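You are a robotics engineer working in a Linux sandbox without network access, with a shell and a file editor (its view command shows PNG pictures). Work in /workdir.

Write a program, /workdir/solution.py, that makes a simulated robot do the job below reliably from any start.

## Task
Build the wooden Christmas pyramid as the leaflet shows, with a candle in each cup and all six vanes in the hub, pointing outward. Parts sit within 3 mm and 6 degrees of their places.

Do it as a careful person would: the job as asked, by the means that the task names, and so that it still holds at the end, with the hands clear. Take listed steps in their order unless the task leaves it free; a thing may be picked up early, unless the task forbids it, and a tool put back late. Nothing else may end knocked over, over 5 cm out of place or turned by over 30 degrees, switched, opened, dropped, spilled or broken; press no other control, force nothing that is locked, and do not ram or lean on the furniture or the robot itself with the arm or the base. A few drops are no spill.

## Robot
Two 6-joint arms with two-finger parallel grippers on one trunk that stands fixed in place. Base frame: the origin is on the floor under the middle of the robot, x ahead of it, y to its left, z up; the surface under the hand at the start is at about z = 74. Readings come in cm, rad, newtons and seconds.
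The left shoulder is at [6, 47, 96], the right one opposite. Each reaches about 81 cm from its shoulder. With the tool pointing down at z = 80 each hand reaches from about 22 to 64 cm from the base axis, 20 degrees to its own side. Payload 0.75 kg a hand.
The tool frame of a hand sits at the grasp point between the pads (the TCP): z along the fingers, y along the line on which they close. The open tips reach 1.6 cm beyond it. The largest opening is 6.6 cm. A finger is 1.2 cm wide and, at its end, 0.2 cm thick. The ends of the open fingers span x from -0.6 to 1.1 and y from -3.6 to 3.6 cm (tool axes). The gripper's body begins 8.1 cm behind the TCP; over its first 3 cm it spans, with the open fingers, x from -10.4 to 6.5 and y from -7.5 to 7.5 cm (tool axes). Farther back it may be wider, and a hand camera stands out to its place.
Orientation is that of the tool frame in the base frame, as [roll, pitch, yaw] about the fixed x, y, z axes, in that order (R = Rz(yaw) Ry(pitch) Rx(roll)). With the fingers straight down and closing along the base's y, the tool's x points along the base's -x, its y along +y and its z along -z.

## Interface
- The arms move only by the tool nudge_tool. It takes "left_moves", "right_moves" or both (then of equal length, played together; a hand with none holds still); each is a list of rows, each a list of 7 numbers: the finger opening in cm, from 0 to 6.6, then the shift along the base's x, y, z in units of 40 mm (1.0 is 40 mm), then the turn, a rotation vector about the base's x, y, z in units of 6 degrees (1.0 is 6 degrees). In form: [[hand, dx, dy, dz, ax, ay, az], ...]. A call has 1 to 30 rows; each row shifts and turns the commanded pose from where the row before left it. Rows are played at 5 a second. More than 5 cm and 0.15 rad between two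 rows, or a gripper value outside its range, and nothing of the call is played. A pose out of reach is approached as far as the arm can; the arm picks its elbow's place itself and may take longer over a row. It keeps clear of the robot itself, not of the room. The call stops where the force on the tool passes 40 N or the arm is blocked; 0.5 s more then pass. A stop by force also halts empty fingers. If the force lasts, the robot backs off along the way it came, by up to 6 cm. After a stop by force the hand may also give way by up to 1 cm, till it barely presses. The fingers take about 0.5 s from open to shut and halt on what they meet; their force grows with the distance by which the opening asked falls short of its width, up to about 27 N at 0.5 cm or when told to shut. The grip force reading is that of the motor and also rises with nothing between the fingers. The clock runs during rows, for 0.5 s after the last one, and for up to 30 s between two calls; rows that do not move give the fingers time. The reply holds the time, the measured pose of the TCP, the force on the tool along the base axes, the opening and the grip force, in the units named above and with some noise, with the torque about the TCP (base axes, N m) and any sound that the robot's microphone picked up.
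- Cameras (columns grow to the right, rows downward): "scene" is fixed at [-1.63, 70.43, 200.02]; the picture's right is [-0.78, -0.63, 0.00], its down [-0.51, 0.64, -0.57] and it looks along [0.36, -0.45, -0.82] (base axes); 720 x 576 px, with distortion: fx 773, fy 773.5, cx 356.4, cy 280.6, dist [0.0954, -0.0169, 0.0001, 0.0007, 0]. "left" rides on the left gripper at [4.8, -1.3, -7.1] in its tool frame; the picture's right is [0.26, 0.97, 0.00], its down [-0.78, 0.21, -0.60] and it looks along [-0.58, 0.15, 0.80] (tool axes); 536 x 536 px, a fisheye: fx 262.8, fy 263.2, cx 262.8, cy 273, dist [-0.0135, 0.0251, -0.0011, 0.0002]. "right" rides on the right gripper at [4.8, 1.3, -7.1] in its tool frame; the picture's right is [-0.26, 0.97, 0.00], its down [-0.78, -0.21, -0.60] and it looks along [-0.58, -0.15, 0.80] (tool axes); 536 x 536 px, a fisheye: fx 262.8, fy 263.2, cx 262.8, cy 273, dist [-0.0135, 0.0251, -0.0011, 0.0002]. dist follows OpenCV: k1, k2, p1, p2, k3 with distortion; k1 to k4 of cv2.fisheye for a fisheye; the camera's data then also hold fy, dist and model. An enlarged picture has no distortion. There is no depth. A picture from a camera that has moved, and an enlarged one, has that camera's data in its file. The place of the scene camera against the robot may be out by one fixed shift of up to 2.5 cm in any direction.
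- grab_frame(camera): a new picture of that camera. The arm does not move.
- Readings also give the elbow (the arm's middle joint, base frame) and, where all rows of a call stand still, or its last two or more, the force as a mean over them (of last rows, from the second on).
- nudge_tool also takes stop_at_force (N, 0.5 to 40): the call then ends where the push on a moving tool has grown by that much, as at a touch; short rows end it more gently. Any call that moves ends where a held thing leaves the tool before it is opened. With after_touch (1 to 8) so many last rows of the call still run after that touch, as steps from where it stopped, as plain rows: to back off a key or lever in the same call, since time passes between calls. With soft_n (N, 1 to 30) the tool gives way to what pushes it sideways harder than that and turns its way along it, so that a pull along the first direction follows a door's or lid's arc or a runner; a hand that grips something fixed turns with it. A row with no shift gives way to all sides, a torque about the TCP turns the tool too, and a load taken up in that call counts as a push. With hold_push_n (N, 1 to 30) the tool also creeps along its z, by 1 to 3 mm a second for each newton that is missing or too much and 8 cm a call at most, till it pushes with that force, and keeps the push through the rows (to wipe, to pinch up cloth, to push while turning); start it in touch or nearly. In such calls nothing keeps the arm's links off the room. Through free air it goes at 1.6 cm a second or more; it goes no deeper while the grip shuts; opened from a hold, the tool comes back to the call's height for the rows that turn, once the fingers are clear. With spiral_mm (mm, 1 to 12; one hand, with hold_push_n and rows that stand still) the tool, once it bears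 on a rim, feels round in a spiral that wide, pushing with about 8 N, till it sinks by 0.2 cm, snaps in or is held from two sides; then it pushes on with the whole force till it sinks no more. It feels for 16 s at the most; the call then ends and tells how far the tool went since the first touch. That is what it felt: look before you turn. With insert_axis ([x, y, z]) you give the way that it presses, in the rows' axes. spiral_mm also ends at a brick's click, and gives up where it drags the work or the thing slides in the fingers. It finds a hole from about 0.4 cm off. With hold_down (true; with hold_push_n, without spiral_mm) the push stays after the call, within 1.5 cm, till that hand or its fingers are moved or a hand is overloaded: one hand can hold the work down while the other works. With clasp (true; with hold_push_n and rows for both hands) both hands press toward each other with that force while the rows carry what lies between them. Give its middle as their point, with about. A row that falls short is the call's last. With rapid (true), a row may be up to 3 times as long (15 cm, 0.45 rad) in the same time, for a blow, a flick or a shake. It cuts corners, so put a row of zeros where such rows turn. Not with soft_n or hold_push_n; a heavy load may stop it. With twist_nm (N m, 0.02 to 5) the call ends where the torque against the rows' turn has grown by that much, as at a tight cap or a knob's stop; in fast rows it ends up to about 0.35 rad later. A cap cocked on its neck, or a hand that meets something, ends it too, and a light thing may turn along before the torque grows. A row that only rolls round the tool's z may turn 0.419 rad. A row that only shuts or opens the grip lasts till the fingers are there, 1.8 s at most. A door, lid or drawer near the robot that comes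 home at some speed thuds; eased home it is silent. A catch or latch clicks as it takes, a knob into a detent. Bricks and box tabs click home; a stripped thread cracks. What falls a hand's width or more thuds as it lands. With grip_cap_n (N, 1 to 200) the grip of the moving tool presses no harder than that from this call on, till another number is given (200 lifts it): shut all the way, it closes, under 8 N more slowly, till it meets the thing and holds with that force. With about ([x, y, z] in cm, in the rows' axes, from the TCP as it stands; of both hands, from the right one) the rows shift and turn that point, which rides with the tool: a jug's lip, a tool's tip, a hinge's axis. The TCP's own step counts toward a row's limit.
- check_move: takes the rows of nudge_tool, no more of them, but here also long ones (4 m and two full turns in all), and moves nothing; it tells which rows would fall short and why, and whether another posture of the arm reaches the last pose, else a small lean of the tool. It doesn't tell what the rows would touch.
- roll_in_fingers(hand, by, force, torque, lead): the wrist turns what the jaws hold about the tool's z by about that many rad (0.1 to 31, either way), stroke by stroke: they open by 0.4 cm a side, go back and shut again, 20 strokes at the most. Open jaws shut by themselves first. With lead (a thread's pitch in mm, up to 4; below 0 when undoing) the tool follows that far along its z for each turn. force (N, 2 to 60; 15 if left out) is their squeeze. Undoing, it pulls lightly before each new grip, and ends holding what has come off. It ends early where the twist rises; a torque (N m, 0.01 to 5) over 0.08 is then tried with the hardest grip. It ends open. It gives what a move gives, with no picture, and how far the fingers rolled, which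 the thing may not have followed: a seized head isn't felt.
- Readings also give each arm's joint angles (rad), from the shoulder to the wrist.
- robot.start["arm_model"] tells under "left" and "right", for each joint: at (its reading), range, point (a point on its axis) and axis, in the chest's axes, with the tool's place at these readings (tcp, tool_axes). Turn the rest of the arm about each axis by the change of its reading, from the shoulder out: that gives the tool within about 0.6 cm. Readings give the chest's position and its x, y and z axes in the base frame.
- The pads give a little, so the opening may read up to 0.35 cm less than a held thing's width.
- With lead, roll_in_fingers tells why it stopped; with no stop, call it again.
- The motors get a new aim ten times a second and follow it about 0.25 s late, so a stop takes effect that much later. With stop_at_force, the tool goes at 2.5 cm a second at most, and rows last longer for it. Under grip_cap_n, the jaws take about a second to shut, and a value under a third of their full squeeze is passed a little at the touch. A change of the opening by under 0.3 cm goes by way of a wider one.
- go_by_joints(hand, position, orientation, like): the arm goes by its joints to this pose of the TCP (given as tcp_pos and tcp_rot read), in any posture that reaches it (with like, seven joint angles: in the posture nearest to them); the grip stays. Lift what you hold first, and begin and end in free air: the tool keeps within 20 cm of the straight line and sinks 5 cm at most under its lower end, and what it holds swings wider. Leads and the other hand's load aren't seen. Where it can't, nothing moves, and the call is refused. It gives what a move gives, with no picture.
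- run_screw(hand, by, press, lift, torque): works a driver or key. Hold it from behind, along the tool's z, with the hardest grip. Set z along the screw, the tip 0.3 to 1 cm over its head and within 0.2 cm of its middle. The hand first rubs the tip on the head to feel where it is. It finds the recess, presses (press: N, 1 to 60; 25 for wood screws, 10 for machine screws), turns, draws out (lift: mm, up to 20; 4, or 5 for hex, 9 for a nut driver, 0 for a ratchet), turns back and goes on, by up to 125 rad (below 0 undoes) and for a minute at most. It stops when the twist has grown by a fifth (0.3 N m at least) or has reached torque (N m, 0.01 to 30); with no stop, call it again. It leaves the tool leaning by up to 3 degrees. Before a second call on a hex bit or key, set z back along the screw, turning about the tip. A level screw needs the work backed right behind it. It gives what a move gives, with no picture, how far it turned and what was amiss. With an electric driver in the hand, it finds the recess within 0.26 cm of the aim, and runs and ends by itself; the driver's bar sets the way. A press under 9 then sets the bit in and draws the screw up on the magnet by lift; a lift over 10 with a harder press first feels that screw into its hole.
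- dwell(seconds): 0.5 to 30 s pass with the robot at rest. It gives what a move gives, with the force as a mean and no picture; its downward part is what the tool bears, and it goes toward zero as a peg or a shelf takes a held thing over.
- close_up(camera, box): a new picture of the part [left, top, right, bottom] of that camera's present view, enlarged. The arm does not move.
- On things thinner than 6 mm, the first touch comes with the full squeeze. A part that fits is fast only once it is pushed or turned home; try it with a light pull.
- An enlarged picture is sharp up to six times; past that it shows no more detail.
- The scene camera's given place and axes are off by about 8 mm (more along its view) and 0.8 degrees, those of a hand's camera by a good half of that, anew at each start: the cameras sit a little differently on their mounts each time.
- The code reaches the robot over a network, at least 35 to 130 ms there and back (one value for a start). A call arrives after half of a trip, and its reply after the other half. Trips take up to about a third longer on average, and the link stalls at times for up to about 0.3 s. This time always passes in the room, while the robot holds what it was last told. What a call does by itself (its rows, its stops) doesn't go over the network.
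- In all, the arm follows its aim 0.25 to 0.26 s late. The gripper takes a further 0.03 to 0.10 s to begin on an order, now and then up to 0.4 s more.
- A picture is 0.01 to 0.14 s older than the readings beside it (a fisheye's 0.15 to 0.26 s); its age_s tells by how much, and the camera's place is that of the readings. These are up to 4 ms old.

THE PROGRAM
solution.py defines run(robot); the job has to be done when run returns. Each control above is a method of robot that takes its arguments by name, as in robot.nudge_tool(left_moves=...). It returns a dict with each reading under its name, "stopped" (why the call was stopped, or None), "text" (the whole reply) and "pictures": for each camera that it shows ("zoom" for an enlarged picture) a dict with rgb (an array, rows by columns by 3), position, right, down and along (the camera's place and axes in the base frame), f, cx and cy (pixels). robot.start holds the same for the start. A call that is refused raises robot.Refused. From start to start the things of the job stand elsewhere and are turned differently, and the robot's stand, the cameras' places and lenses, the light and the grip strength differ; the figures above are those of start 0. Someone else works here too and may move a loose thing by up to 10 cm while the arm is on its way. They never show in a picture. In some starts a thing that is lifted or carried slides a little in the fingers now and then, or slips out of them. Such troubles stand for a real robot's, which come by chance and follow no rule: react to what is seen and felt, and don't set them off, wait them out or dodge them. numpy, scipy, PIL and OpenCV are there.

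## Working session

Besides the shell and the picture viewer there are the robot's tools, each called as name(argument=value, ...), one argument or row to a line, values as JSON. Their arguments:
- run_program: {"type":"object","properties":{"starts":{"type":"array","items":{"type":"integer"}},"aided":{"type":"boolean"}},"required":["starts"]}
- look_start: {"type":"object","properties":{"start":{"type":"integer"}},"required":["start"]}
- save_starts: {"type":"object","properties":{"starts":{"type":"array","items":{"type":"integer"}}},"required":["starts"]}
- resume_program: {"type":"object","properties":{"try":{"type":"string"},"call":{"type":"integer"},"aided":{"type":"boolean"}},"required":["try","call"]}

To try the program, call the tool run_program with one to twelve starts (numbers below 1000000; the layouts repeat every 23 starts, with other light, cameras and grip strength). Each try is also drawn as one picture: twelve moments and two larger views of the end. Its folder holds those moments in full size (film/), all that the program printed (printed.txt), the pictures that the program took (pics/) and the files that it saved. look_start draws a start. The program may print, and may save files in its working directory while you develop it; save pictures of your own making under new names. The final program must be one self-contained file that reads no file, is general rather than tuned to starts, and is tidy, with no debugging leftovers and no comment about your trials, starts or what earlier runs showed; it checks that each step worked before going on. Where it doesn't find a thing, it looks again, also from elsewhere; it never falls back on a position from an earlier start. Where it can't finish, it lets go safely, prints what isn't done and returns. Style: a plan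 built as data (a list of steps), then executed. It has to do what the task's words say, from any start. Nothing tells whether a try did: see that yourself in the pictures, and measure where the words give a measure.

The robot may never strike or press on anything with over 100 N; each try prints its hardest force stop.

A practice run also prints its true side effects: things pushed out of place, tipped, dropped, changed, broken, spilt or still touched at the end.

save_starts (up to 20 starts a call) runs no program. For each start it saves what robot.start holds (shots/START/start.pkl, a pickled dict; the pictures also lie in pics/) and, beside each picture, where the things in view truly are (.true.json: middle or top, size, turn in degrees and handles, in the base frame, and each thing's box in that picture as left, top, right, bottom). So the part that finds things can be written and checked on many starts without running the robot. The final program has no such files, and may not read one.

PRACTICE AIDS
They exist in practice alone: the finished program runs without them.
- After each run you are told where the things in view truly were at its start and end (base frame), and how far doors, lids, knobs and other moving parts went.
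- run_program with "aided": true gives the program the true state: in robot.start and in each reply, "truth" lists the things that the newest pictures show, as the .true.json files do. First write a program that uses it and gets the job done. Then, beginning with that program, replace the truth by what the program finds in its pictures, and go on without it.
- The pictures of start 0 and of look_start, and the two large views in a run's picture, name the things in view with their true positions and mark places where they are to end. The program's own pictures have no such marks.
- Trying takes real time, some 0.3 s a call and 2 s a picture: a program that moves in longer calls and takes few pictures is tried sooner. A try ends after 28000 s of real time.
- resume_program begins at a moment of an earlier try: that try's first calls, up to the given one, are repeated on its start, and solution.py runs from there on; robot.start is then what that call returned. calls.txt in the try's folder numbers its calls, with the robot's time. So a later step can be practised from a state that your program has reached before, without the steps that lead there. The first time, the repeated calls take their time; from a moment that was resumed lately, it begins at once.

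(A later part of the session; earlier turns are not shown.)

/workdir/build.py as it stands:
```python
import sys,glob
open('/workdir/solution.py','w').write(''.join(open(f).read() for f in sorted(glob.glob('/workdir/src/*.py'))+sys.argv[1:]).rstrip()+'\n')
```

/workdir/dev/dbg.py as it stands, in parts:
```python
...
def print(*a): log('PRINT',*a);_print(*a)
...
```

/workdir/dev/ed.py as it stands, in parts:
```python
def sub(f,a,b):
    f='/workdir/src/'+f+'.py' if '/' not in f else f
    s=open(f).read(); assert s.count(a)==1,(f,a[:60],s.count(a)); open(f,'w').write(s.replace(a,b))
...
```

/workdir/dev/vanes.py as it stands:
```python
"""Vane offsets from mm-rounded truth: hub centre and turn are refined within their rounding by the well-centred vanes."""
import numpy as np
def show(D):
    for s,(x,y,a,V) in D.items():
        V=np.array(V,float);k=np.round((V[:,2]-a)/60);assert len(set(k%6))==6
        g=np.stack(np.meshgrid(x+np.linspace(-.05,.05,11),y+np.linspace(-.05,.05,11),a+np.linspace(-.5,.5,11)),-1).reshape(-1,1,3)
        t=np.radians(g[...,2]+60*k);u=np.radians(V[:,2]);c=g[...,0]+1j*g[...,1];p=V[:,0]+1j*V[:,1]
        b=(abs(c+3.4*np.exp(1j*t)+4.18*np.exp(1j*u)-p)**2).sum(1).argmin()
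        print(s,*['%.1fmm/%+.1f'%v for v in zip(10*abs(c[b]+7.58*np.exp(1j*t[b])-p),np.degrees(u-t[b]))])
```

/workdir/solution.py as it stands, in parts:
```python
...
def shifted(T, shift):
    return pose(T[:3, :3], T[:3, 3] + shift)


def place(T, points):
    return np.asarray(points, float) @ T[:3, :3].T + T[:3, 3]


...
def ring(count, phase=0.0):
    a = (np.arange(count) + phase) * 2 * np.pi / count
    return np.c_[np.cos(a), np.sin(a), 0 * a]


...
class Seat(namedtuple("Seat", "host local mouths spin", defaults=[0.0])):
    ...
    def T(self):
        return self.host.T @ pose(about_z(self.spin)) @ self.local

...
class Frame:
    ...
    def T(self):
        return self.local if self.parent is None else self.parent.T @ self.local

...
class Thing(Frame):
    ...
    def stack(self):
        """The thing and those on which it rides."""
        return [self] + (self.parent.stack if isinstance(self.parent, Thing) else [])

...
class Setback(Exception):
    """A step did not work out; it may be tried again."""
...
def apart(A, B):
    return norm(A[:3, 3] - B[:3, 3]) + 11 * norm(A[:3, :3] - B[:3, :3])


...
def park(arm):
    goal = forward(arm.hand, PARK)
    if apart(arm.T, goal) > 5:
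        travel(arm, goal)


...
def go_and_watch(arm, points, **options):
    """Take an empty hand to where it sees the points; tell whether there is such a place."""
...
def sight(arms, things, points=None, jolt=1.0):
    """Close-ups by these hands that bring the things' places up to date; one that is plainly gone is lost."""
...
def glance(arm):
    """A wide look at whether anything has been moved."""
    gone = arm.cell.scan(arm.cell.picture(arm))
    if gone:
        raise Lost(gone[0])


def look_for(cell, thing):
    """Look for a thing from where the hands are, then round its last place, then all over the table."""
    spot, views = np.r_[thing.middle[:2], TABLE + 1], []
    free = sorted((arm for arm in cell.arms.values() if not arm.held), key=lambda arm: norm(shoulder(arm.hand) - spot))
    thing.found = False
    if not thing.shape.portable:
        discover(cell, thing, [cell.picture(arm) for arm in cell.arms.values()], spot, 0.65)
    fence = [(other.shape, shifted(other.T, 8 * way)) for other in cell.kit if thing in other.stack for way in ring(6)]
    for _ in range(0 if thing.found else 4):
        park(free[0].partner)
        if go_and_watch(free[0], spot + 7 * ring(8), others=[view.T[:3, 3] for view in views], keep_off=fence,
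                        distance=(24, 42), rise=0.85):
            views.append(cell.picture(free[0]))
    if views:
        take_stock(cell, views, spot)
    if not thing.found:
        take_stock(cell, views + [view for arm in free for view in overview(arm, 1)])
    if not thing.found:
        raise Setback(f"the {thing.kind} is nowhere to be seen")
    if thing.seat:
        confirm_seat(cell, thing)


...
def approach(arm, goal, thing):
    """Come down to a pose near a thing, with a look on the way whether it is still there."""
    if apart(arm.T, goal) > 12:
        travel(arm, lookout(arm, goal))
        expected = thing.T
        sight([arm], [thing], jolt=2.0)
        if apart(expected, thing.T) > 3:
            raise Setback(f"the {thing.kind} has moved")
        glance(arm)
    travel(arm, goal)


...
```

```bash
cd /workdir; cat src/65_route* src/70_search* src/72_survey*
```

```text
# ---------------------------------------------------------------- ways through free air

class Space:
    """The room that the things, the table and the rest of the robot leave to one arm and its load."""

    def __init__(self, arm, without=(), partner=True):
        self.hand = arm.hand
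        self.obstacles = [thing.body for thing in arm.cell.kit if thing not in (arm.held, *without)]
        self.obstacles += arm.partner.bodies if partner else []

    def room(self, T, opening, load=None, limit=5.0):
        *ends, forearm, upper_arm = ([(load[0], T @ load[1])] if load else []) + arm_bodies(self.hand, T, opening)
        corners = np.vstack([place(at, shape.corners) for shape, at in ends + [forearm]])
        limit = min(limit, corners[:, 2].min() - TABLE, (corners[:, ::2] - BEAM_CORNER).max(1).min())
        return clearance([upper_arm], ends, clearance(ends + [forearm], self.obstacles, limit))


def apart(A, B):
    return norm(A[:3, 3] - B[:3, 3]) + 11 * norm(A[:3, :3] - B[:3, :3])


def swing(hand, a, b, step):
    """Tool poses about a step apart, as the joints turn evenly from a to b."""
    coarse = [forward(hand, q) for q in np.linspace(a, b, 5)]
    count = int(sum(map(apart, coarse, coarse[1:])) / step) + 1
    return [forward(hand, q) for q in np.linspace(a, b, count + 1)[1:]]


def find_route(arm, goal, narrows=0.0):
    """Postures between which the arm can swing freely to the goal, or None.

    The way may be about as tight as its ends are for so many cm of narrows, and has to widen from there on.
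    """
    hand, space, load, width = arm.hand, Space(arm), arm.cargo, max(arm.width, arm.opening)
    ends = [(T, space.room(T, width, load)) for T in (arm.T, goal)]
    ends = [(T, min(0.7 * room, room - 0.1) - 0.015 * narrows) for T, room in ends]

    def passable(a, b):
        poses, k = swing(hand, a, b, 1.0), 0
        while k < len(poses):
            room = space.room(poses[k], width, load, 7.0)
            need = min(2.5, *(least + 0.12 * max(norm(poses[k][:3, 3] - T[:3, 3]) - narrows, 0) for T, least in ends))
            if room < need:
                return False
            k += max(1, int(room - need + 1))
        return True

    def straightened(route):
        onward = next((k for k in reversed(range(2, len(route))) if passable(route[0], route[k])), 1)
        return route[:1] + straightened(route[onward:]) if route else []

    def edging_out(T):
        """The roomiest of some short steps that lead up and towards the shoulder."""
        out = unit(shoulder(hand) + 30 * Z - T[:3, 3])
        steps = 2.5 * unit(out + RANDOM.normal(0, 0.8, (12, 3)))
        return max(steps, key=lambda step: space.room(shifted(T, step), width, load, 3.0) + 0.25 * step @ out)

    trees = [[[joints_for(hand, T)]] for T, _ in ends]
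    if passable(trees[0][0][0], trees[1][0][0]):
        return trees[0][0] + trees[1][0]
    for attempt in range(160):
        mine, theirs = trees[attempt % 2], trees[1 - attempt % 2]
        guided = attempt < (40 if narrows else 16)
        branch = mine[-1] if guided else mine[RANDOM.integers(len(mine))]
        T = forward(hand, branch[-1])
        step = edging_out(T) if narrows and guided else 4 * Z - 2.5 * T[:3, 2] * (attempt % 4 < 2)
        q = joints_for(hand, shifted(T, step))
        if not guided:
            towards = (q, PARK, theirs[-1][-1])[RANDOM.integers(3)]
            q = branch[-1] + RANDOM.uniform(0.1, 1) * (towards - branch[-1] + RANDOM.normal(0, 0.2, 6))
            q[1] = max(q[1], PARK[1])
        q = np.clip(q, LOW, HIGH)
        if passable(branch[-1], q):
            mine.append(branch + [q])
            for other in sorted(theirs, key=lambda path: norm(path[-1] - q))[:2]:
                if passable(q, other[-1]):
                    return straightened((mine[-1] + other[::-1])[::-1 if attempt % 2 else 1])
    return None


def travel(arm, goal):
    """Go to the goal through free air."""
    route = find_route(arm, goal) or find_route(arm, goal, 9.0)
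    if route is None:
        raise Setback(f"no free way for the {arm.hand} arm")
    poses = [T for a, b in zip(route, route[1:]) for T in swing(arm.hand, a, b, 0.5)]
    rows, k = [], 0
    while k < len(poses):
        rows.append(poses[k])
        k += int(min(6 if arm.held else 8, 1.7 * np.sqrt(min(k + 1, len(poses) - k))))
    if rows:
        arm.follow(rows + poses[-1:])


def park(arm):
    goal = forward(arm.hand, PARK)
    if apart(arm.T, goal) > 5:
        travel(arm, goal)


# ---------------------------------------------------------------- finding things

def on_table(shape, T, choice=None):
    """The resting pose nearest to T, of the first so many."""
    rest = min(shape.rests[:choice], key=lambda rest: abs(place(rest, shape.middle)[2] - place(T, shape.middle)[2])
               + 3 * (abs(rest[2, 2] - T[2, 2]) if shape.round else norm(rest[2, :3] - T[2, :3])))
    M = T[:3, :3] @ rest[:3, :3].T
    if shape.round and abs(rest[2, 2]) < 0.99:
        M = np.outer(T[:3, 2], rest[:3, 2])
    rest = pose(about_z(np.arctan2(M[1, 0] - M[0, 1], M[0, 0] + M[1, 1]))) @ rest
    return shifted(rest, (place(T, shape.middle) - place(rest, shape.middle)) * [1, 1, 0])


def lookalikes(shape, T):
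    """Poses with much the same outline: the base may be turned by a quarter, a vane rolled about its length."""
    if shape is SHAPES["base"]:
        return [T, T @ pose(about_z(90 * DEG))]
    rolls = np.arange(4 if shape is SHAPES["vane"] else 1) * 90 * DEG
    return [T @ BLADE @ pose(turn(X * roll)) @ inverse(BLADE) for roll in rolls]


class Search:
    """Looks in a set of views for things that the known ones do not explain."""

    CORNER, CELL, COUNTS = np.array([14, -84, TABLE]), 0.4, np.array([230, 420, 70])

    def __init__(self, views, known):
        self.views, self.known, self.grids = views, known, {}
        reds = [body for body in known if body[0].colour in (RED, DARK)]
        self.masks = [view.uncovered(known + view.robot) | view.uncovered(reds) & (view.materials[RED] > 128)
                      for view in views]
        self.floor = self.CORNER + np.stack(np.meshgrid(range(92), range(168), 0, indexing="ij"), -1)[:, :, 0]

    def votes(self, points, colour):
        """How many views show the colour at each point, and how many see the point at all."""
        return sum(np.array(view.votes(points, colour, mask), np.float32) for view, mask in zip(self.views, self.masks))

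    def share(self, shape, T, colour):
        """How much of a body's place shows this colour."""
        yes, every = self.votes(place(T, shape.skin[:, :3] - 0.12 * shape.skin[:, 3:6]), colour)
        return yes.sum() / (every.sum() + 1)

    def nearness(self, points, limit):
        """Each point's distance from the known things, up to the limit."""
        distances = np.full(len(points), limit)
        for shape, T in self.known:
            local = unplace(T, points)
            near = shape.beyond(local) < limit
            distances[near] = np.minimum(distances[near], shape.distances(local[near]))
        return distances

    def is_known(self, shape, T):
        """Whether a known thing of this shape has much the same place."""
        doubles = (place(inverse(at) @ T, shape.cloud) for other, at in self.known if other is shape)
        return any(np.median(shape.distances(points)) < 0.35 for points in doubles)

    def filled(self, points, colour):
        """From 0 to 1: how surely there is something of this colour at each point; below 0 inside known things."""
        if colour not in self.grids:
            self.grids[colour] = np.full(self.COUNTS.prod(), -128, np.int8)
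        grid = self.grids[colour]
        cells = np.moveaxis(((points - self.CORNER) / self.CELL).astype(int), -1, 0)
        cells = np.ravel_multi_index(tuple(cells), self.COUNTS, mode="clip")
        new = np.unique(cells[grid[cells] == -128])
        centres = self.CORNER + (np.c_[np.unravel_index(new, self.COUNTS)] + 0.5) * self.CELL
        yes, every = self.votes(centres, colour)
        grid[new] = np.where(self.nearness(centres, 0.0) < -0.2, -30, 100 * (yes + 0.2) / (3 * every - 2 * yes + 0.7))
        return grid[cells] / 100 * (points[..., 2] > TABLE - 0.3)

    def table_outline(self):
        yes, every = self.votes(self.floor, BLUE)
        blue = cv2.morphologyEx((yes > 0.5 * every).astype(np.uint8), cv2.MORPH_OPEN, np.ones((3, 3)))
        labels = cv2.connectedComponents(blue)[1]
        areas = np.bincount(labels.ravel(), blue.ravel())
        top = areas[labels] >= 0.12 * areas.max()
        return ConvexHull(cv2.boxPoints(cv2.minAreaRect(self.floor[top][:, :2].astype(np.float32)))).equations

    def scores(self, shape, R, p):
        """For a stack of poses: how well the shape is filled and the air beside it empty."""
        skin = shape.skin[np.random.default_rng(0).permutation(len(shape.skin))]
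        kinds = skin[:, 6] * 2 + (np.abs(skin[:, 5]) > 0.7)
        skin = np.vstack([skin[kinds == kind][:40] for kind in np.unique(kinds)])
        total = 0
        for colour in np.unique(skin[:, 6]).astype(int):
            points, normals = np.split(skin[skin[:, 6] == colour, :6], 2, axis=1)
            air = points + (0.7 + shape.radius / 25) * normals
            inner, outer = (np.swapaxes(R @ v.T, 1, 2) + p[:, None] for v in (points - 0.12 * normals, air))
            weights = (shape.distances(air) > 0.4) * (1.01 - (R[:, 2] @ normals.T) ** 2)
            total = total + self.filled(inner, colour).mean(1) - 2 * (inner[..., 2] < TABLE - 0.3).mean(1)
            total = total - 0.7 * (np.maximum(self.filled(outer, colour), 0) * weights).sum(1) / weights.sum(1)
        return total

    def guesses(self, shape, seeds, tilt):
        """Poses that score well, best first, from random trials that lean by about tilt."""
        def jolt(count, size):
            return Rotation.from_rotvec(RANDOM.normal(0, 1, (count, 3)) * size).as_matrix()

        def distinct(R, middles, scores, count):
            order = np.argsort(-scores)
            keys, kept = np.c_[middles[:, :2] / 3, R[:, :, 2] if shape.round else R[:, :, 0]], []
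            while len(order) and len(kept) < count:
                kept.append(order[0])
                order = order[norm(keys[order] - keys[order[0]], axis=1) > 1]
            return kept

        def judged(R, middles):
            return self.scores(shape, R, middles - R @ shape.middle) - 0.1 * tilt * (middles[:, 2] - level)

        count = int(np.clip(30 * len(seeds), 1500, 5000))
        rests = np.array(shape.rests)
        rests = rests[RANDOM.integers(len(rests), size=count)]
        R = jolt(count, [tilt, tilt, 0]) @ jolt(count, 9 * Z) @ rests[:, :3, :3]
        hits = shape.skin[RANDOM.integers(len(shape.skin), size=count), :3]
        middles = seeds[RANDOM.integers(len(seeds), size=count)] + (R @ (shape.middle - hits)[..., None])[..., 0]
        middles[:, 2] = rests[:, 2, :3] @ shape.middle + rests[:, 2, 3] + RANDOM.uniform(0, 4 * tilt, count)
        level = middles[:, 2].mean()
        best = distinct(R, middles, judged(R, middles), 40)
        R, middles = R[best], middles[best]
        for size in np.geomspace(1, 0.15, 16 if tilt else 8):
            size = size * (np.arange(20 * len(R)) % 20 > 0)[:, None] * [1, 1, 1]
            R = jolt(len(size), size * [tilt / 2, tilt / 2, 0.3]) @ R.repeat(20, 0)
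            middles = middles.repeat(20, 0) + RANDOM.normal(0, size * [1, 1, tilt] * (0.4 + shape.radius / 12))
            scores = judged(R, middles)
            best = scores.reshape(-1, 20).argmax(1) + np.arange(0, len(R), 20)
            R, middles, scores = R[best], middles[best], scores[best]
        best = distinct(R, middles, scores, 7)
        return [pose(R[k], middles[k] - R[k] @ shape.middle) for k in best if scores[k] > 0.1]

    def check(self, shape, T, tilt, nested=0.3):
        """Fit the edges in the best views; give a mark from 0 to 1 and the pose."""
        def worth(pair):
            view, mask = pair
            pixels = view.project(unplace(view.T, place(T, shape.cloud)))
            u, v = pixels[view.holds(pixels)].astype(int).T
            return -mask[v, u].sum() / norm(view.T[:3, 3] - T[:3, 3])

        views = [view for view, _ in sorted(zip(self.views, self.masks), key=worth)[:4]]
        size = 0.3 + shape.radius / 40
        cov = spread([size, size, 0.05 + 0.7 * tilt], [0.008 + 0.3 * tilt] * 2 + [0.7 / shape.radius], T[:3, :3])
        about = adjoint(pose(p=shape.middle))
        found = fit(shape, T, about @ cov @ about.T, views, self.known)
        if found is None or found.seen < 0.25 or self.is_known(shape, found.T):
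            return 0, T
        body, rest = [(shape, found.T)], on_table(shape, found.T)
        room = clearance(body, self.known, 1.5)
        overlap = -min(room + nested, headroom(body) + 0.3, 0)
        floating = ramp(room, 0.5, 1.5) * ramp((place(found.T, shape.middle) - place(rest, shape.middle))[2], 0.6, 1.2)
        bare = max(self.share(shape, found.T, BLUE) - 0.03, 0)
        return found.quality - 0.5 * overlap - 0.4 * floating - 2 * bare, found.T

    def trials(self, shape, spots):
        """Tilts to try, each with the points over the spots at which the shape's colour shows."""
        spots = np.vstack([spots + RANDOM.uniform(-0.5, 0.5, spots.shape) + z * Z for z in (0.9, 1.1, 2, 3.3)])
        seeds, lean = spots[self.filled(spots, shape.colour) > 0.45], 0.6 * shape.portable
        return [(0, seeds), (lean, seeds), (lean, seeds[self.nearness(seeds, 4.0) < 4])]

    def find(self, shape, inside, likely=()):
        """The best mark and pose for a thing of this shape; inside tells how deep points lie in the area to search."""
        def best():
            return max(found, key=lambda pair: pair[0])

        found = [(0, None)]
        for T in likely:
            for tilt in (0, 0.4) if self.share(shape, T, shape.colour) > 0.25 else ():
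                mark, twin = self.check(shape, T, tilt, 3)
                found.append((mark - 0.25 * tilt, twin))
        for enough, border in ((0.7, 1.5), (0.62, 0), (0.55, 1), (0.55, -1)):
            for tilt, seeds in self.trials(shape, self.floor[(inside(self.floor) > border) & (best()[0] < enough)]):
                for T in self.guesses(shape, seeds, tilt) if len(seeds) and best()[0] < enough else ():
                    for twin in lookalikes(shape, T) if best()[0] < 0.7 else ():
                        mark, twin = self.check(shape, twin if tilt else on_table(shape, twin), tilt)
                        found.append((mark - 0.08 * tilt - ramp(inside(place(twin, shape.middle)), -1, -5), twin))
        return best()


STATIONS = [(34, 14, 103, -15, 0), (46, 12, 105, -45, 15), (50, 30, 104, -25, 10),
            (50, 48, 104, -10, 5), (36, 54, 103, 15, -5), (33, 34, 102, -60, 0)]
FOUND, FARTHEST = 0.45, 80.0


def station(hand, x, y, z, yaw, lean):
    R = about_z(-SIDE[hand] * yaw * DEG) @ about_y(np.pi - lean * DEG)
    return pose(R, [x, -SIDE[hand] * y, z])


def overview(arm, stray=0.0):
    """Wide views from above one arm's half of the table."""
    park(arm.partner)
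    views = []
    for numbers in STATIONS:
        T = station(arm.hand, *(numbers + stray * RANDOM.uniform(-1, 1, 5) * [6, 7, 0, 40, 10]))
        if slack(joints_for(arm.hand, T)) > 0 and find_route(arm, T):
            travel(arm, T)
            views.append(arm.cell.picture(arm))
    return views


def revisit(cell, views, measure=lambda view: None):
    """Measure in earlier views, then place their cameras by all that is known."""
    for action in (measure, cell.situate):
        for view in views:
            cell.recall(view.readings)
            action(view)
    cell.recall(cell.reply)


def usual_places(cell, kind):
    """The free holes in the block in which parts of this kind come, and their free seats."""
    block, holes = HOMES.get(kind, (None, []))
    seats = [Seat(thing, hole, None) for thing in cell.all(block) for hole in holes]
    if any(thing.handled and thing.kind == kind for thing in cell.kit):
        seats += free_seats(cell, next(step for step in PLAN if step.part == kind))
    return [seat for seat in seats if all(norm(seat.T[:3, 3] - thing.T[:3, 3]) > 1 for thing in cell.all(kind))]


def discover(cell, thing, views, near=None, least=FOUND):
    """Look for a thing in the views and, if it is there, note its place."""
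    def inside(points):
        depths = [cell.inland(points)] + ([] if thing.kind == "leaflet" else [FARTHEST - points[..., 0]])
        return np.min(depths + ([] if near is None else [23 - norm((points - near)[..., :2], axis=-1)]), axis=0)

    seats, count = usual_places(cell, thing.kind), len(SLOTS) if thing.kind == "hub" else 2
    likely = [seat.T @ T for seat in seats for T in (SYMMETRIES["hub"][:4] if thing.kind == "hub" else [np.eye(4)])]
    riders = [other.body for other in cell.kit if other.found and thing in other.stack[1:]]
    mark, T = Search(views, cell.bodies() + riders).check(*thing.body, 0, 3) if riders else (0, None)
    if mark <= least:
        mark, T = Search(views, cell.bodies()).find(thing.shape, inside, likely)
    if mark > least:
        if any(other.parent is thing for other in cell.kit):
            T = min((T @ pose(about_z(2 * np.pi * k / count)) for k in range(count)), key=lambda T: apart(T, thing.T))
        thing.lay(T, 0.4)
        for seat in seats:
            if seat.holds(thing, 0.8, 15):
                thing.seat, at, doubt = (seat, T, 0.2) if seat.mouths else (None, seat.T, 0.05)
                thing.put(seat.host, at, [0.1, 0.1, doubt], 0.03, seat.T)
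        thing.found, thing.origin = True, thing.T
        revisit(cell, views, lambda view: cell.track(thing, view))


def take_stock(cell, views, near=None):
    """Strike off the things that have gone from their places, and look for all that are missing."""
    gone = []
    revisit(cell, views, lambda view: gone.extend(cell.scan(view)))
    for thing in gone:
        thing.found = gone.count(thing) < 2
    for thing in cell.kit:
        if not thing.found:
            discover(cell, thing, views, near)


def find_base(cell, views):
    """Find the base in a single view, bring all views into agreement on it, and let them decide where its posts are."""
    cell.table = Search(views, []).table_outline()
    base, best = cell.kit[0], (0, None)
    for view in sorted(views, key=lambda view: abs(view.T[1, 3]))[:6]:
        if best[0] < 0.65:
            found = Search([view], []).find(base.shape, cell.inland)
            best = max(best, found, key=lambda pair: pair[0])
    mark, T = best
    for _ in range(2 if mark > FOUND else 0):
        if apart(T, base.T) > 5:
            base.lay(T, 2.0)
            base.found, base.origin = True, base.T
            views.sort(key=lambda view: norm(view.T[:3, 3] - base.middle))
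            revisit(cell, views, lambda view: cell.track(base, view))
            cell.table = Search(views, cell.bodies()).table_outline()
            T = max(lookalikes(*base.body), key=lambda twin: Search(views, []).check(base.shape, twin, 0)[0])
    return base.found


def survey(cell):
    """Learn where the cameras sit, how the readings err and where everything lies."""
    views = []
    for arm in cell.arms.values():
        arm.glide(shifted(arm.T, Z * max(0.5, 103 - arm.T[2, 3])), 2)
    for stray in (0, 1, 1):
        fresh = []
        for arm in cell.arms.values():
            own = overview(arm, stray)
            for shape, T in finger_bodies(np.eye(4), WIDE):
                finger = Frame(cell.belief, arm, T, spread(0.03, 0.004))
                revisit(cell, own, lambda view: cell.measure(finger, shape, view, []))
            fresh += own
        views = fresh + views[:6]
        if cell.things or find_base(cell, views):
            take_stock(cell, views)
        if all(thing.found for thing in cell.kit if thing.shape.portable or thing.kind == "base"):
            break
```

```bash
cd /workdir; cat src/74_grips* src/85_shove*; cat dev/ed.py; ls runs | tail -30; cat /tmp/m3.py | head -40
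```

```text
# ---------------------------------------------------------------- grips

Grip = namedtuple("Grip", "T skew slant width gape cost seating")
STANDOFF, CARRY_ONLY = 4.5, np.inf


def fan(point, closing, along, tilts, width, cost=0.0, seating=0.0, skew=0 * X, gape=None, slant=0 * X):
    """Grips at one point of a part: the tool's pose in the part's axes, tilted about the closing line.

    On the table the jaws may come at the part turned by a skew (degrees), so that closing turns it into line,
    and may set it down turned further by a slant, from which it rolls to rest.
    """
    grips = []
    for tilt in tilts:
        z = turn(closing * tilt * DEG) @ along
        for y in (closing, -closing):
            R = np.c_[np.cross(y, z), y, z]
            T, *turned = (pose(turn(v * DEG) @ R, point) @ pose(p=-PINCH) for v in (0 * X, skew, skew + slant))
            grips.append(Grip(T, *inverse(T) @ turned, width, gape or width + 1.6, cost + (tilt / 110) ** 2, seating))
    return grips


def vane_grips():
    """A vane is seated by its block; by its blade or its tab it can only be carried."""
    _, across, face = BLADE[:3, :3].T
    grips = fan([0.2, 0, 1.0], Y, -Z, range(-10, 51, 10), 1.2, slant=35 * X)
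    grips += fan([0.2, 0, 1.0], Y, -Z, (-30, -20), 1.2, 0, CARRY_ONLY, slant=35 * X)
    for way in (-1, 1):
        grips += fan(place(BLADE, [6.6, 0.7 * way, 0]), -way * face, -way * across, range(-40, 81, 20), 0.26,
                     0, CARRY_ONLY)
    for skew in (22, 44, 62):
        grips += fan(place(BLADE, [6.6, -0.7, 0]), face, across, range(-40, 41, 20), 0.26,
                     (skew / 40) ** 2, CARRY_ONLY, -skew * X, 2.2 + skew / 35)
    grips += fan(place(BLADE, [7.35, 0, 0]), across, -face, range(-40, 41, 20), 4.2, 1.5, CARRY_ONLY, slant=25 * X)
    grips += fan(-1.2 * Z, Y, Z, range(-50, 51, 25), 0.36, 1, CARRY_ONLY)
    return grips + fan(-1.2 * Z, X, Z, range(-60, 61, 30), 1.4, 2, CARRY_ONLY)


def crossbar_grips():
    grips = fan([2.5, 0, 0.85], Y, -Z, range(0, 73, 12), 2.6) + fan([5, 0, 0.85], Y, -Z, range(36, 73, 12), 2.6, 1)
    for way in (-1, 1):
        grips += fan([3.2, 0, 0.6], Z, way * Y, range(-40, 41, 20), 1.2, 1)
        for skew, gape in ((25, 5.2), (46, WIDE)):
            grips += fan([1, 0, 0.85], Y, -Z, range(30, 71, 20), 2.6, skew / 15, CARRY_ONLY, way * skew * Z, gape)
    return grips


def make_grips():
    """Round parts are held near their tops; lower grips serve to take them up when they have fallen over."""
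    candle = fan(5.4 * Z, Y, -Z, range(0, 91, 10), 1.4) + fan(2.2 * Z, Y, -Z, range(60, 136, 25), 1.4, 3, CARRY_ONLY)
    fir = fan(6.55 * Z, Y, -Z, range(30, 91, 10), 2.6) + fan(4.55 * Z, Y, -Z, range(0, 91, 15), 3.6, 0.2)
    fir += fan(2.45 * Z, Y, -Z, range(60, 136, 25), 4.4, 3, CARRY_ONLY)
    return dict(
        base=fan(3.15 * Z, Y, -Z, range(0, 61, 20), 2.1),
        spindle=fan(17.5 * Z, Y, -Z, range(0, 76, 15), 1.0) + fan(12.5 * Z, Y, -Z, range(45, 91, 15), 1.0),
        hub=fan(3.7 * Z, Y, -Z, range(0, 71, 14), 2.2) + fan([3.0, 0, 1.1], Z, -X, range(-50, 51, 25), 2.2, 6),
        candle=candle, fir=fir, crossbar=crossbar_grips(), vane=vane_grips())


GRIPS = make_grips()
SYMMETRIES = {kind: np.array([pose(about_z(2 * np.pi * k / count)) for k in range(count)])
              for kind, count in dict(candle=24, spindle=24, fir=24, hub=24, crossbar=2, vane=1).items()}


def backed(T, distance=STANDOFF):
    return shifted(T, -distance * T[:3, 2])


def strain(hand, T, least=0.04):
    """How awkward tool poses are for the arm; infinite where it can't take them."""
    q = joints_for(hand, T)
    spare = slack(q)
    cost = 3 * ramp(spare, 0.35, 0.04) ** 2 + 0.1 * q[..., 3] ** 2 + 0.02 * q[..., 5] ** 2
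    return np.where(spare > least, cost, np.inf)


# ---------------------------------------------------------------- bringing things into reach

def reach(point):
    return min(norm((point - shoulder(hand))[:2]) for hand in SIDE)


def plan_shove(cell, movers, point, motion, length):
    """An arm and its tool poses that come down behind a point of the first mover and push it along; or None.

    The motion gives the movers' displacement for each share of the way, which is so many cm long.
    Where the arm can't reach behind a loose part, the fingertips come down on its far edge and drag it.
    """
    lead, step, tilts, options = 28, 0.25, np.arange(70) * DEG, []
    track = [place(motion(k * step / length), point) for k in range(-lead, int(length / step) + 1)]
    before, after = [thing.body for thing in movers], [(movers[0].shape, motion(1) @ movers[0].T)]

    def easiest(hand, spot):
        x, y, _ = spot - shoulder(hand)
        heading = about_z(np.arctan2(y, x))
        tools = np.array([pose(heading @ about_y(np.pi - tilt), spot) for tilt in tilts]) @ pose(p=-FINGERTIP)
        costs = strain(hand, np.array([tools, pose(p=LIFT * Z) @ tools]), -0.02).max(0) + tilts ** 2
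        costs -= slack(joints_for(hand, tools))
        return tools[costs.argmin()], costs.min()

    def last_clear(tools, bodies, margin):
        clear = (k for k in reversed(range(len(tools))) if clearance(finger_bodies(tools[k], 0), bodies, 1) > margin)
        return next(clear, 0)

    for arm in cell.arms.values():
        tools, costs = zip(*(easiest(arm.hand, spot) for spot in track))
        first, last = last_clear(tools[:lead], before, 0.45), last_clear(tools, after, 0)
        space = Space(arm, movers, False)
        if not movers[0].seat:
            first = max(first, np.isfinite(costs).argmax())
        if not arm.held and 0 < first < last and all(space.room(T, 0) > 0.1 for T in tools[first:last:3]):
            stroke = [*tools[first:last:2], tools[last], tools[last], tools[max(last - 3, first)]]
            options.append((max(costs[first:]), arm, stroke))
    return next((option[1:] for option in sorted(options, key=lambda option: option[0]) if option[0] < np.inf), None)


def shove(arm, tools, thing):
    park(arm.partner)
    arm.opening, expected = 0.0, thing.T
    approach(arm, shifted(tools[0], LIFT * Z), thing)
    sight([arm], [thing])
    if apart(expected, thing.T) > 2:
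        raise Setback(f"the {thing.kind} has moved")
    arm.glide(shifted(tools[0], 1.3 * Z), 0.6)
    clear = lower(arm, lambda h: shifted(tools[0], h * Z), lambda: -arm.miss(tools[0])[2], 0.2, 0.35)
    arm.follow([shifted(T, 0 if clear else (-arm.miss(tools[0])[2] - 0.3) * Z) for T in tools], False)
    arm.glide(shifted(tools[-1], LIFT * Z), 0.6)


def turned_seats(seats):
    """For each arm, the free slot that the least turn of the hub would bring to face it."""
    def facing(seat, hand):
        x, y, _ = unplace(seat.T, shoulder(hand)) + SLOTS[0][:3, 3]
        return seat._replace(spin=np.arctan2(y, x))

    nearest = [min((facing(seat, hand) for seat in seats), key=lambda seat: abs(seat.spin)) for hand in SIDE]
    return [seat for seat in nearest if abs(seat.spin) > 15 * DEG]


def turn_hub(cell, hub, spin):
    """Turn the hub by pushing against the neck of a vane that is in it."""
    def motion(share):
        return pose(about_z(share * spin), hub.middle) @ pose(p=-hub.middle)

    vanes = [vane for vane in cell.all("vane") if vane.seat]
    for vane in sorted(vanes, key=lambda vane: reach(place(motion(0.5), vane.middle))):
        plan = plan_shove(cell, [vane, *vanes], place(vane.T, [3.8, 0, -0.5]), motion, 7.2 * abs(spin))
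        if plan:
            shove(*plan, vane)
            hub.local = hub.local @ pose(about_z(spin))
            hub.loosen(0, [0.02, 0.02, 0.08], hub.T)
            sight(plan[:1], [vane, hub], np.vstack([place(thing.T, thing.shape.corners) for thing in (vane, hub)]))
            return
    raise Setback("no way to turn the hub")


def rake(cell, thing):
    """Push a part for which there is no grip to where it lies nearer and freer."""
    others, options = cell.bodies([thing]), []

    def room(shift):
        return clearance([(thing.shape, shifted(thing.T, shift))], others, 3.0)

    for shift in ring(40) * RANDOM.uniform(3, 9, (40, 1)):
        goal = thing.middle + shift
        if cell.inland(goal) > 8 and all(room(share * shift) > min(room(0), 0.3) - 0.1 for share in shares(1, 0.15)):
            options.append((max(reach(goal) - 50, 0) - room(shift), shift))
    point = np.r_[thing.middle[:2], TABLE + max(headroom([thing.body]), 0) + 0.6]
    for _, shift in sorted(options, key=lambda option: option[0]):
        plan = plan_shove(cell, [thing], point, lambda share: pose(p=share * shift), norm(shift))
        if plan:
            shove(*plan, thing)
            thing.lay(shifted(thing.T, shift), 1.0)
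            look_for(cell, thing)
            return
    raise Lost(thing)


def dragged(T, cup, shift):
    """The base's pose once its middle has been drawn by a shift; it swings round behind the cup that is pulled."""
    for _ in range(8):
        T = pose(about_z(np.cross(T[:3, :3] @ cup, shift / 8)[2] / BASE_RADIUS ** 2) @ T[:3, :3], T[:3, 3] + shift / 8)
    return T


def plan_slide(cell, cup, goal):
    """An arm, a grip and a hold on this cup with which the base can be drawn to the goal; or None."""
    base, options = cell.all("base")[0], []
    for arm, grip, T in product(cell.arms.values(), GRIPS["base"], SYMMETRIES["candle"]):
        hold = pose(p=cup) @ T @ grip.T
        tools = np.array([backed(at @ hold, distance) for at in (base.T, goal) for distance in (0, STANDOFF)])
        options.append((strain(arm.hand, tools).max() + grip.cost, arm, grip, hold, tools))
    for cost, arm, grip, hold, tools in sorted(options, key=lambda option: option[0]):
        space = Space(arm, partner=False)
        if cost < np.inf and not arm.held and all(space.room(T, grip.gape) > need for T, need in zip(tools, (0.15, 2))):
            return arm, grip, hold, goal
    return None


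def easier_stand(cell, part, choices, gain):
    """A short slide of the base that eases the hardest of the choices of seats by that gain; or None.

    Slides towards the robot come first; any other one has to be worth a surcharge.
    """
    base = cell.all("base")[0]
    here, others = base.T, [thing.body for thing in cell.things if base not in thing.stack]

    def cost(T):
        base.local = T
        worst = max(Transfer(cell, part, seats).seating()[0] for seats in choices)
        base.local = here
        return min(worst, 6 + reach(T[:3, 3]) / 2)

    least, best = cost(here) - gain - base.nudges, None
    slides = [*product((4.0, 8, 12), (180, 140, 220), [0]), *RANDOM.uniform([1, 0, 2.5], [12, 360, 2.5], (120, 3))]
    for (distance, heading, surcharge), cup in product(slides, CUPS):
        T = dragged(here, cup, gap(here, base.origin)[0] * [1, 1, 0] + distance * about_z(heading * DEG)[:, 0])
        price = surcharge + 0.3 * max(distance - 4.0, 0) + 0.02 * max(reach(place(here, cup)) - 55, 0)
        way = [(base.shape, blend(here, T, share)) for share in (0.3, 0.6, 1)]
        if least > price + 0.8 and cell.inland(T[:3, 3]) > 13 and clearance(way, others, 1.0) > 0.8:
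            price += cost(T)
            plan = price < least and plan_slide(cell, cup, T)
            least, best = (price, plan) if plan else (least, best)
    return best


def slide_base(arm, grip, hold, goal):
    """Draw the base to a pose, aiming past it by as much as the soft joints give."""
    base, beyond = arm.cell.all("base")[0], np.zeros(3)
    park(arm.partner)
    close_on(arm, grip, base, hold)
    hold = inverse(base.T) @ arm.T
    base.nudges += 1
    try:
        for _ in range(4):
            if norm(arm.miss(goal @ hold)) > 0.35:
                arm.glide(shifted(goal @ hold, beyond), 0.3, False)
                beyond += 0.8 * arm.miss(goal @ hold) * [1, 1, 0]
    finally:
        base.lay(arm.T @ inverse(hold), 0.3)
        base.loosen(0, 0.1 * Z, pose(p=place(arm.T, PINCH)))
    let_go(arm, grip.gape)
    sight([arm], [base], jolt=2.0)


def sub(f,a,b):
    f='/workdir/src/'+f+'.py' if '/' not in f else f
    s=open(f).read(); assert s.count(a)==1,(f,a[:60],s.count(a)); open(f,'w').write(s.replace(a,b))
def cut(f,a,b,new):
    f='/workdir/src/'+f+'.py' if '/' not in f else f;s=open(f).read();i=s.index(a);j=s.index(b,i) if b else len(s);open(f,'w').write(s[:i]+new+s[j:])
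048_start420
048_start421
048_start422
048_start423
048_start424
048_start425
049_start448
049_start449
049_start450
049_start451
049_start452
049_start453
049_start454
049_start455
049_start456
049_start457
049_start458
049_start459
050_start460
050_start461
050_start462
050_start463
050_start464
050_start465
050_start466
050_start467
050_start468
050_start469
050_start470
050_start471
import sys;sys.path.insert(0,'/workdir/dev')
from vanes import show
import numpy as np
def raw(D):
    for s,(x,y,a,V) in D.items():
        V=np.array(V,float);k=np.round((V[:,2]-a)/60);t=np.radians(a+60*k)
        print(s,'raw max mm %.1f'%(10*np.hypot(x+7.58*np.cos(t)-V[:,0],y+7.58*np.sin(t)-V[:,1])).max(),'deg',abs(V[:,2]-a-60*k).max())
D={448:(48.5,.5,90,[(42,-3.3,-150),(41.8,4.1,153),(55,4.3,30),(48.5,8.1,90),(55.1,-3.1,-28),(48.5,-7.1,-90)]),
449:(50.2,2.1,-106,[(52.4,9.4,73),(44.9,7.6,134),(48.2,-5.2,-106),(42.9,.1,-164),(57.6,4,14),(55.5,-3.3,-46)]),
450:(47.7,-3.9,-94,[(54.6,-.6,26),(48.3,3.7,86),(47.2,-11.4,-94),(41.5,.4,146),(54,-8.1,-34),(40.9,-7.2,-154)]),
451:(40.1,11.7,107,[(47.5,10.1,-13),(45.3,17.3,47),(35,6.2,-132),(42.5,4.6,-71),(32.7,13.2,170),(37.9,19,107)]),
452:(52.1,6.7,123,[(56.2,.4,-57),(55.6,13.5,63),(59.7,7.1,3),(48,13.1,123),(48.7,0,-116),(44.5,6.2,-175)]),
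453:(47.1,5,-101,[(39.9,2.6,-161),(48.7,12.4,76),(54.3,7.4,19),(45.5,-2.4,-101),(52.7,0,-41),(41.4,10,139)]),
454:(52.5,.9,20,[(45.4,-1.8,-159),(46.7,5.7,140),(51.3,-6.6,-100),(59.6,3.5,20),(53.9,8.3,79),(58.3,-4,-39)]),
455:(52.1,-5,71,[(44.6,-6.3,-172),(47.1,.7,131),(59.5,-3.6,11),(49.6,-12.2,-109),(54.5,2.1,71),(57.1,-10.8,-49)]),
456:(51.5,-.1,-32,[(45.1,3.9,148),(44.9,-3.6,-152),(51.5,-7.6,-89),(58.2,3.6,28),(58,-4,-31),(51.7,7.5,88)]),
457:(54.1,-.8,-46,[(46.8,-2.9,-163),(48.8,4.6,135),(59.4,-6.3,-46),(61.5,1,14),(52.1,-8.1,-106),(56.3,6.4,72)]),
458:(46,-6.4,177,[(49.6,-13.1,-62),(38.4,-6.1,177),(53.6,-6.7,-3),(42.1,-12.9,-120),(50.1,0,57),(42.4,.3,118)]),
459:(51.4,.7,99,[(52.6,-6.7,-81),(57.3,5.5,39),(58.5,-2,-21),(45.6,-4.1,-139),(50.2,8.2,99),(44.3,3.2,162)])}
if __name__=='__main__': show(D);raw(D)
```

```bash
cd /workdir; cat > /tmp/e1.py <<'EOF'
import sys;sys.path.insert(0,'/workdir/dev')
from ed import sub
sub('78_look','''def look_for(cell, thing):
''','''def fence(cell, thing):
    """The room that a thing and all that rides on it may take up if it has been moved."""
    return [(other.shape, shifted(other.T, 8 * way)) for other in cell.kit if thing in other.stack for way in ring(6)]


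def check_place(arm, thing):
    """Look whether a thing is still in its place; as a load may hide it, the empty hand then has the last word."""
    expected = thing.T
    try:
        sight([arm], [thing], jolt=2.0)
    except Lost:
        points, room = place(thing.T, thing.shape.corners), fence(arm.cell, thing.stack[-1])
        if not arm.held or not go_and_watch(arm.partner, points, keep_off=room, distance=(28, 45), rise=0.6):
            raise
        sight([arm.partner], [thing], jolt=2.0)
        park(arm.partner)
    if apart(expected, thing.T) > 3:
        raise Setback(f"the {thing.kind} has moved")


def look_for(cell, thing):
''')
sub('78_look','''    fence = [(other.shape, shifted(other.T, 8 * way)) for other in cell.kit if thing in other.stack for way in ring(6)]
    for _ in range(0 if thing.found else 4):
        park(free[0].partner)
        if go_and_watch(free[0], spot + 7 * ring(8), others=[view.T[:3, 3] for view in views], keep_off=fence,
                        distance=(24, 42), rise=0.85):
''','''    for _ in range(0 if thing.found else 4):
        park(free[0].partner)
        if go_and_watch(free[0], spot + 7 * ring(8), others=[view.T[:3, 3] for view in views],
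                        keep_off=fence(cell, thing), distance=(24, 42), rise=0.85):
''')
sub('80_skills','''        expected = thing.T
        sight([arm], [thing], jolt=2.0)
        if apart(expected, thing.T) > 3:
            raise Setback(f"the {thing.kind} has moved")
        glance(arm)
''','''        check_place(arm, thing)
        glance(arm)
''')
EOF
python3 /tmp/e1.py && python3 build.py && python3 -m pyflakes solution.py; md5sum solution.py; diff bak/solution_049.py solution.py; ls runs/050_start463 runs/050_start463/film; cat runs/050_start463/printed.txt | uniq -c; cat dev/appr.py | head -60
```

```text
99f6a8cced1318029f686332112eb848  solution.py
1808a1809,1828
> def fence(cell, thing):
>     """The room that a thing and all that rides on it may take up if it has been moved."""
>     return [(other.shape, shifted(other.T, 8 * way)) for other in cell.kit if thing in other.stack for way in ring(6)]
> 
> 
> def check_place(arm, thing):
>     """Look whether a thing is still in its place; as a load may hide it, the empty hand then has the last word."""
>     expected = thing.T
>     try:
>         sight([arm], [thing], jolt=2.0)
>     except Lost:
>         points, room = place(thing.T, thing.shape.corners), fence(arm.cell, thing.stack[-1])
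>         if not arm.held or not go_and_watch(arm.partner, points, keep_off=room, distance=(28, 45), rise=0.6):
>             raise
>         sight([arm.partner], [thing], jolt=2.0)
>         park(arm.partner)
>     if apart(expected, thing.T) > 3:
>         raise Setback(f"the {thing.kind} has moved")
> 
> 
1816d1835
<     fence = [(other.shape, shifted(other.T, 8 * way)) for other in cell.kit if thing in other.stack for way in ring(6)]
1819,1820c1838,1839
<         if go_and_watch(free[0], spot + 7 * ring(8), others=[view.T[:3, 3] for view in views], keep_off=fence,
<                         distance=(24, 42), rise=0.85):
---
>         if go_and_watch(free[0], spot + 7 * ring(8), others=[view.T[:3, 3] for view in views],
>                         keep_off=fence(cell, thing), distance=(24, 42), rise=0.85):
1888,1891c1907
<         expected = thing.T
<         sight([arm], [thing], jolt=2.0)
<         if apart(expected, thing.T) > 3:
<             raise Setback(f"the {thing.kind} has moved")
---
>         check_place(arm, thing)
runs/050_start463:
calls.txt
film
film.png
pics
printed.txt
solution.py

runs/050_start463/film:
00_0s.png
01_52s.png
02_128s.png
03_211s.png
04_332s.png
05_511s.png
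06_829s.png
07_1027s.png
08_1272s.png
09_1570s.png
10_1952s.png
11_2366s.png
     25 Setback: the base is not where it was
      1 Not done: spindle in the bearing, fir over the spindle, crossbar on the posts, hub on the spindle, vane 1 in the hub, vane 2 in the hub, vane 3 in the hub, vane 4 in the hub, vane 5 in the hub, vane 6 in the hub
import sys;ARGS=sys.argv[1:]
__name__='x';exec(open('/workdir/dev/plan.py').read())
def check(arm,goal,tag):
    c=[shifted(goal, 9 * unit(Z - back * goal[:3, 2])) for back in (0.6, 0, 2, 9)]
    st=[strain(arm.hand,np.array([blend(goal,a,s) for s in (.3,.6,1)])).max() for a in c]
    N[0]+=1
    if min(st)==np.inf:
        L=lookout(arm,goal)
        print('  ',seed,tag,arm.hand,'q',joints_for(arm.hand,goal)[[1,2,4]].round(2),'->',joints_for(arm.hand,L)[[1,2,4]].round(2),gap(goal,L)[0].round(1),flush=True)
N=[0]
def go(cell):
    for n in range(40):
        if not undone(cell): return True
        step=undone(cell)[0]
        t,legs=plan_step(cell,step);seats=free_seats(cell,step)
        st_=easier_stand(cell,t,[[s] for s in seats],0.6) if step.part=='candle' else None if legs else easier_stand(cell,t,[seats],10)
        if st_ is not None: st_=st_[3];B=cell.kit[0];B.nudges+=1;B.local=st_;continue
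        if not legs: return False
        h=legs[-1].target.spin
        if h: H=legs[-1].target.host;H.local=H.local@pose(about_z(h));continue
        for l in legs:
            if l.action=='pick': check(l.arm,backed(l.tool),t.kind+' pick')
            elif l.action=='seat': check(l.arm,shifted(l.tool,(l.target.mouths[0]+2)*Z),t.kind+' seat')
            else: check(l.target.arm,backed(l.target.tool),t.kind+' '+l.action)
        s=legs[-1].target;t.parent,t.local,t.seat=s.host,s.local,s
for seed in range(int(ARGS[0]),int(ARGS[1])):
    cell=world(str(103+seed%23))
    if len(cell.things)<19: continue
    print(seed,go(cell),N,flush=True)
python3.13: No module named pyflakes
```

```bash
cd /workdir; python3 - <<'EOF'
from PIL import Image, ImageDraw
import glob
fs=sorted(glob.glob('runs/049_start*'))+sorted(glob.glob('runs/050_start*'))
print(sorted(glob.glob(fs[0]+'/*')))
print(sorted(glob.glob(fs[0]+'/film/*')))
im=Image.open(sorted(glob.glob(fs[0]+'/film/*'))[-1]);print(im.size)
EOF
```

```text
['runs/049_start448/calls.txt', 'runs/049_start448/film', 'runs/049_start448/film.png', 'runs/049_start448/pics', 'runs/049_start448/printed.txt', 'runs/049_start448/solution.py']
['runs/049_start448/film/00_0s.png', 'runs/049_start448/film/01_54s.png', 'runs/049_start448/film/02_115s.png', 'runs/049_start448/film/03_190s.png', 'runs/049_start448/film/04_301s.png', 'runs/049_start448/film/05_470s.png', 'runs/049_start448/film/06_650s.png', 'runs/049_start448/film/07_893s.png', 'runs/049_start448/film/08_1100s.png', 'runs/049_start448/film/09_1357s.png', 'runs/049_start448/film/10_1586s.png', 'runs/049_start448/film/11_1868s.png']
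(640, 400)
```

```bash
cd /workdir; cat dev/plan.py | head -70; cat dev/routes.py | head -60; nproc
```

```text
exec(open('/workdir/dev/lib.py').read())
class Fake:
    def __init__(s,start): s.start=start
def gname(t,l):
    return f"{l.action[:3]}{l.arm.hand[0].upper()}{l.grip.width}/{angle(l.tool[:3,2],-Z)/DEG:.0f}{'^' if l.tool[2,0]>0.1 else ''}"+('~%.0f'%(norm(turn_vector(l.grip.skew[:3,:3]))/DEG) if l.action=='pick' and l.grip.skew.trace()<3.99 else '')
def world(st):
    if '_' in st:
        g={};exec(open('/workdir/dev/ld.py').read(),g);c=g["load"](st,min(int(f[:-4]) for f in os.listdir("/workdir/runs/%s/s"%st.replace("_","_start"))))
        pickle.dump(([(t.kind,t.T) for t in c.things],c.table),open(f'/workdir/dev/world{st.split("_")[1]}.pkl','wb'));st=st.split('_')[1]
    W,table=pickle.load(open(f'/workdir/dev/world{st}.pkl','rb'))
    cell=Cell(Fake(pickle.load(open('/workdir/shots/0/start.pkl','rb'))));cell.table=table
    for k,T in W:
        t=next(t for t in cell.kit if t.kind==k and not t.found);t.local=T;t.found=True;t.origin=T
    return cell
if __name__=='__main__':
  def shove(arm,tools,thing): out.append(f"shove{arm.hand[0].upper()}/{angle(tools[0][:3,2],-Z)/DEG:.0f} {(tools[-1][:3,3]-tools[0][:3,3])[:2].round()}")
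  def look_for(*a): pass
  def sight(*a): pass
  for st in sys.argv[1:]:
    cell=world(st);t0=time.time();b=cell.all('base')[0].T;out=[]
    for n in range(30):
        if not undone(cell): break
        step=undone(cell)[0];t,legs=plan_step(cell,step)
        st_=easier_stand(cell,t,[[s] for s in free_seats(cell,step)],0.6) if step.part=='candle' else None
        if st_ is not None: st_=st_[3];B=cell.kit[0];B.nudges+=1;out.append('slide %s %.0f'%(gap(B.T,st_)[0][:2].round(),gap(B.T,st_)[1][2]/DEG));B.local=st_;continue
        if os.environ.get('C') and step.part!='candle': break
        h=legs and legs[-1].target.spin
        if h: out.append('turn %.0f'%(h/DEG));turn_hub(cell,legs[-1].target.host,np.clip(h,-1.3,1.3));continue
        if not legs:
            try: rake(cell,t);continue
            except Lost: out.append('!!NO RAKE '+t.kind);break
        out.append(f"{t.kind[:3]} "+' '.join(gname(t,l) for l in legs))
        s=legs[-1].target;t.parent,t.local,t.seat=s.host,s.local,s
    print(st,len(undone(cell)),'%.0fs'%(time.time()-t0),' | '.join(out))
import sys;ARGS=sys.argv[1:]
__name__='x';exec(open('/workdir/dev/plan.py').read())
_s=open('/workdir/bak/src_j/65_route.py').read();exec(_s[_s.index('def find_route'):_s.index('def travel')].replace('find_route','old_route'))
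N=Counter()
def check(arm,a,b,tag):
    arm.T=a;arm.partner.T=forward(arm.partner.hand,PARK);N['all']+=1
    if find_route(arm,b) is None:
        o=sum(old_route(arm,b,9.) is not None for _ in range(3));n=sum(find_route(arm,b,9.) is not None for _ in range(3))
        N['hard']+=1;N['old']+=o;N['new']+=n
        print('  ',seed,tag,arm.hand,'old',o,'new',n,'room',round(Space(arm).room(a,arm.opening,arm.cargo),1),round(Space(arm).room(b,arm.opening,arm.cargo),1),flush=True)
def legs_ok(t,legs):
    for l in (legs[0],legs[-1]):
        arm=l.arm;P=forward(arm.hand,PARK);keep=t.parent,t.local
        if l.action=='pick':
            arm.opening=arm.width=l.grip.gape;g=backed(l.tool);arm.partner.T=forward(arm.partner.hand,PARK);L=lookout(arm,g)
            check(arm,P,L,t.kind+' to lookout');check(arm,L,g,t.kind+' down')
            t.parent,t.local=arm,inverse(l.tool)@t.T;arm.opening=arm.width=l.grip.width
            check(arm,shifted(l.tool,LIFT*Z),P,t.kind+' out')
        else:
            t.parent,t.local=arm,inverse(l.grip.T);arm.opening=arm.width=l.grip.width;arm.partner.T=forward(arm.partner.hand,PARK)
            g=shifted(l.tool,(l.target.mouths[0]+2)*Z);L=lookout(arm,g)
            check(arm,P,L,t.kind+' to seat lookout');check(arm,L,g,t.kind+' seat down')
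            s=l.target;t.parent,t.local=s.host,s.local;arm.opening=arm.width=l.grip.gape
            check(arm,backed(l.tool),P,t.kind+' seat out')
        t.parent,t.local=keep
def go(cell):
    for n in range(40):
        if not undone(cell): return True
        step=undone(cell)[0]
        t,legs=plan_step(cell,step);seats=free_seats(cell,step)
        st_=easier_stand(cell,t,[[s] for s in seats],0.6) if step.part=='candle' else None if legs else easier_stand(cell,t,[seats],10)
        if st_ is not None: st_=st_[3];B=cell.kit[0];B.nudges+=1;B.local=st_;continue
        if not legs: s=seats[0]
        else:
            h=legs[-1].target.spin
            if h: H=legs[-1].target.host;H.local=H.local@pose(about_z(h));continue
            legs_ok(t,legs);s=legs[-1].target
        t.parent,t.local,t.seat=s.host,s.local,s
for seed in range(int(ARGS[0]),int(ARGS[1])):
    cell=world(str(103+seed%23))
    if len(cell.things)<19: continue
    print(seed,go(cell),dict(N),flush=True)
2
```

```bash
cd /workdir; python3 - <<'EOF'
from PIL import Image, ImageDraw
import glob
fs=sorted(glob.glob('runs/049_start*'))+sorted(glob.glob('runs/050_start*'))
im=Image.open(fs[0]+'/film.png');print(im.size)
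W,H=400,250
M=Image.new('RGB',(W*5,H*5))
for k,f in enumerate(fs):
    im=Image.open(sorted(glob.glob(f+'/film/*'))[-1]).convert('RGB').crop((120,60,520,310))
    ImageDraw.Draw(im).text((4,4),f[-3:],fill='yellow')
    M.paste(im,(k%5*W,k//5*H))
M.save('ends_049_050.png')
EOF
```

```text
(1280, 1000)
```

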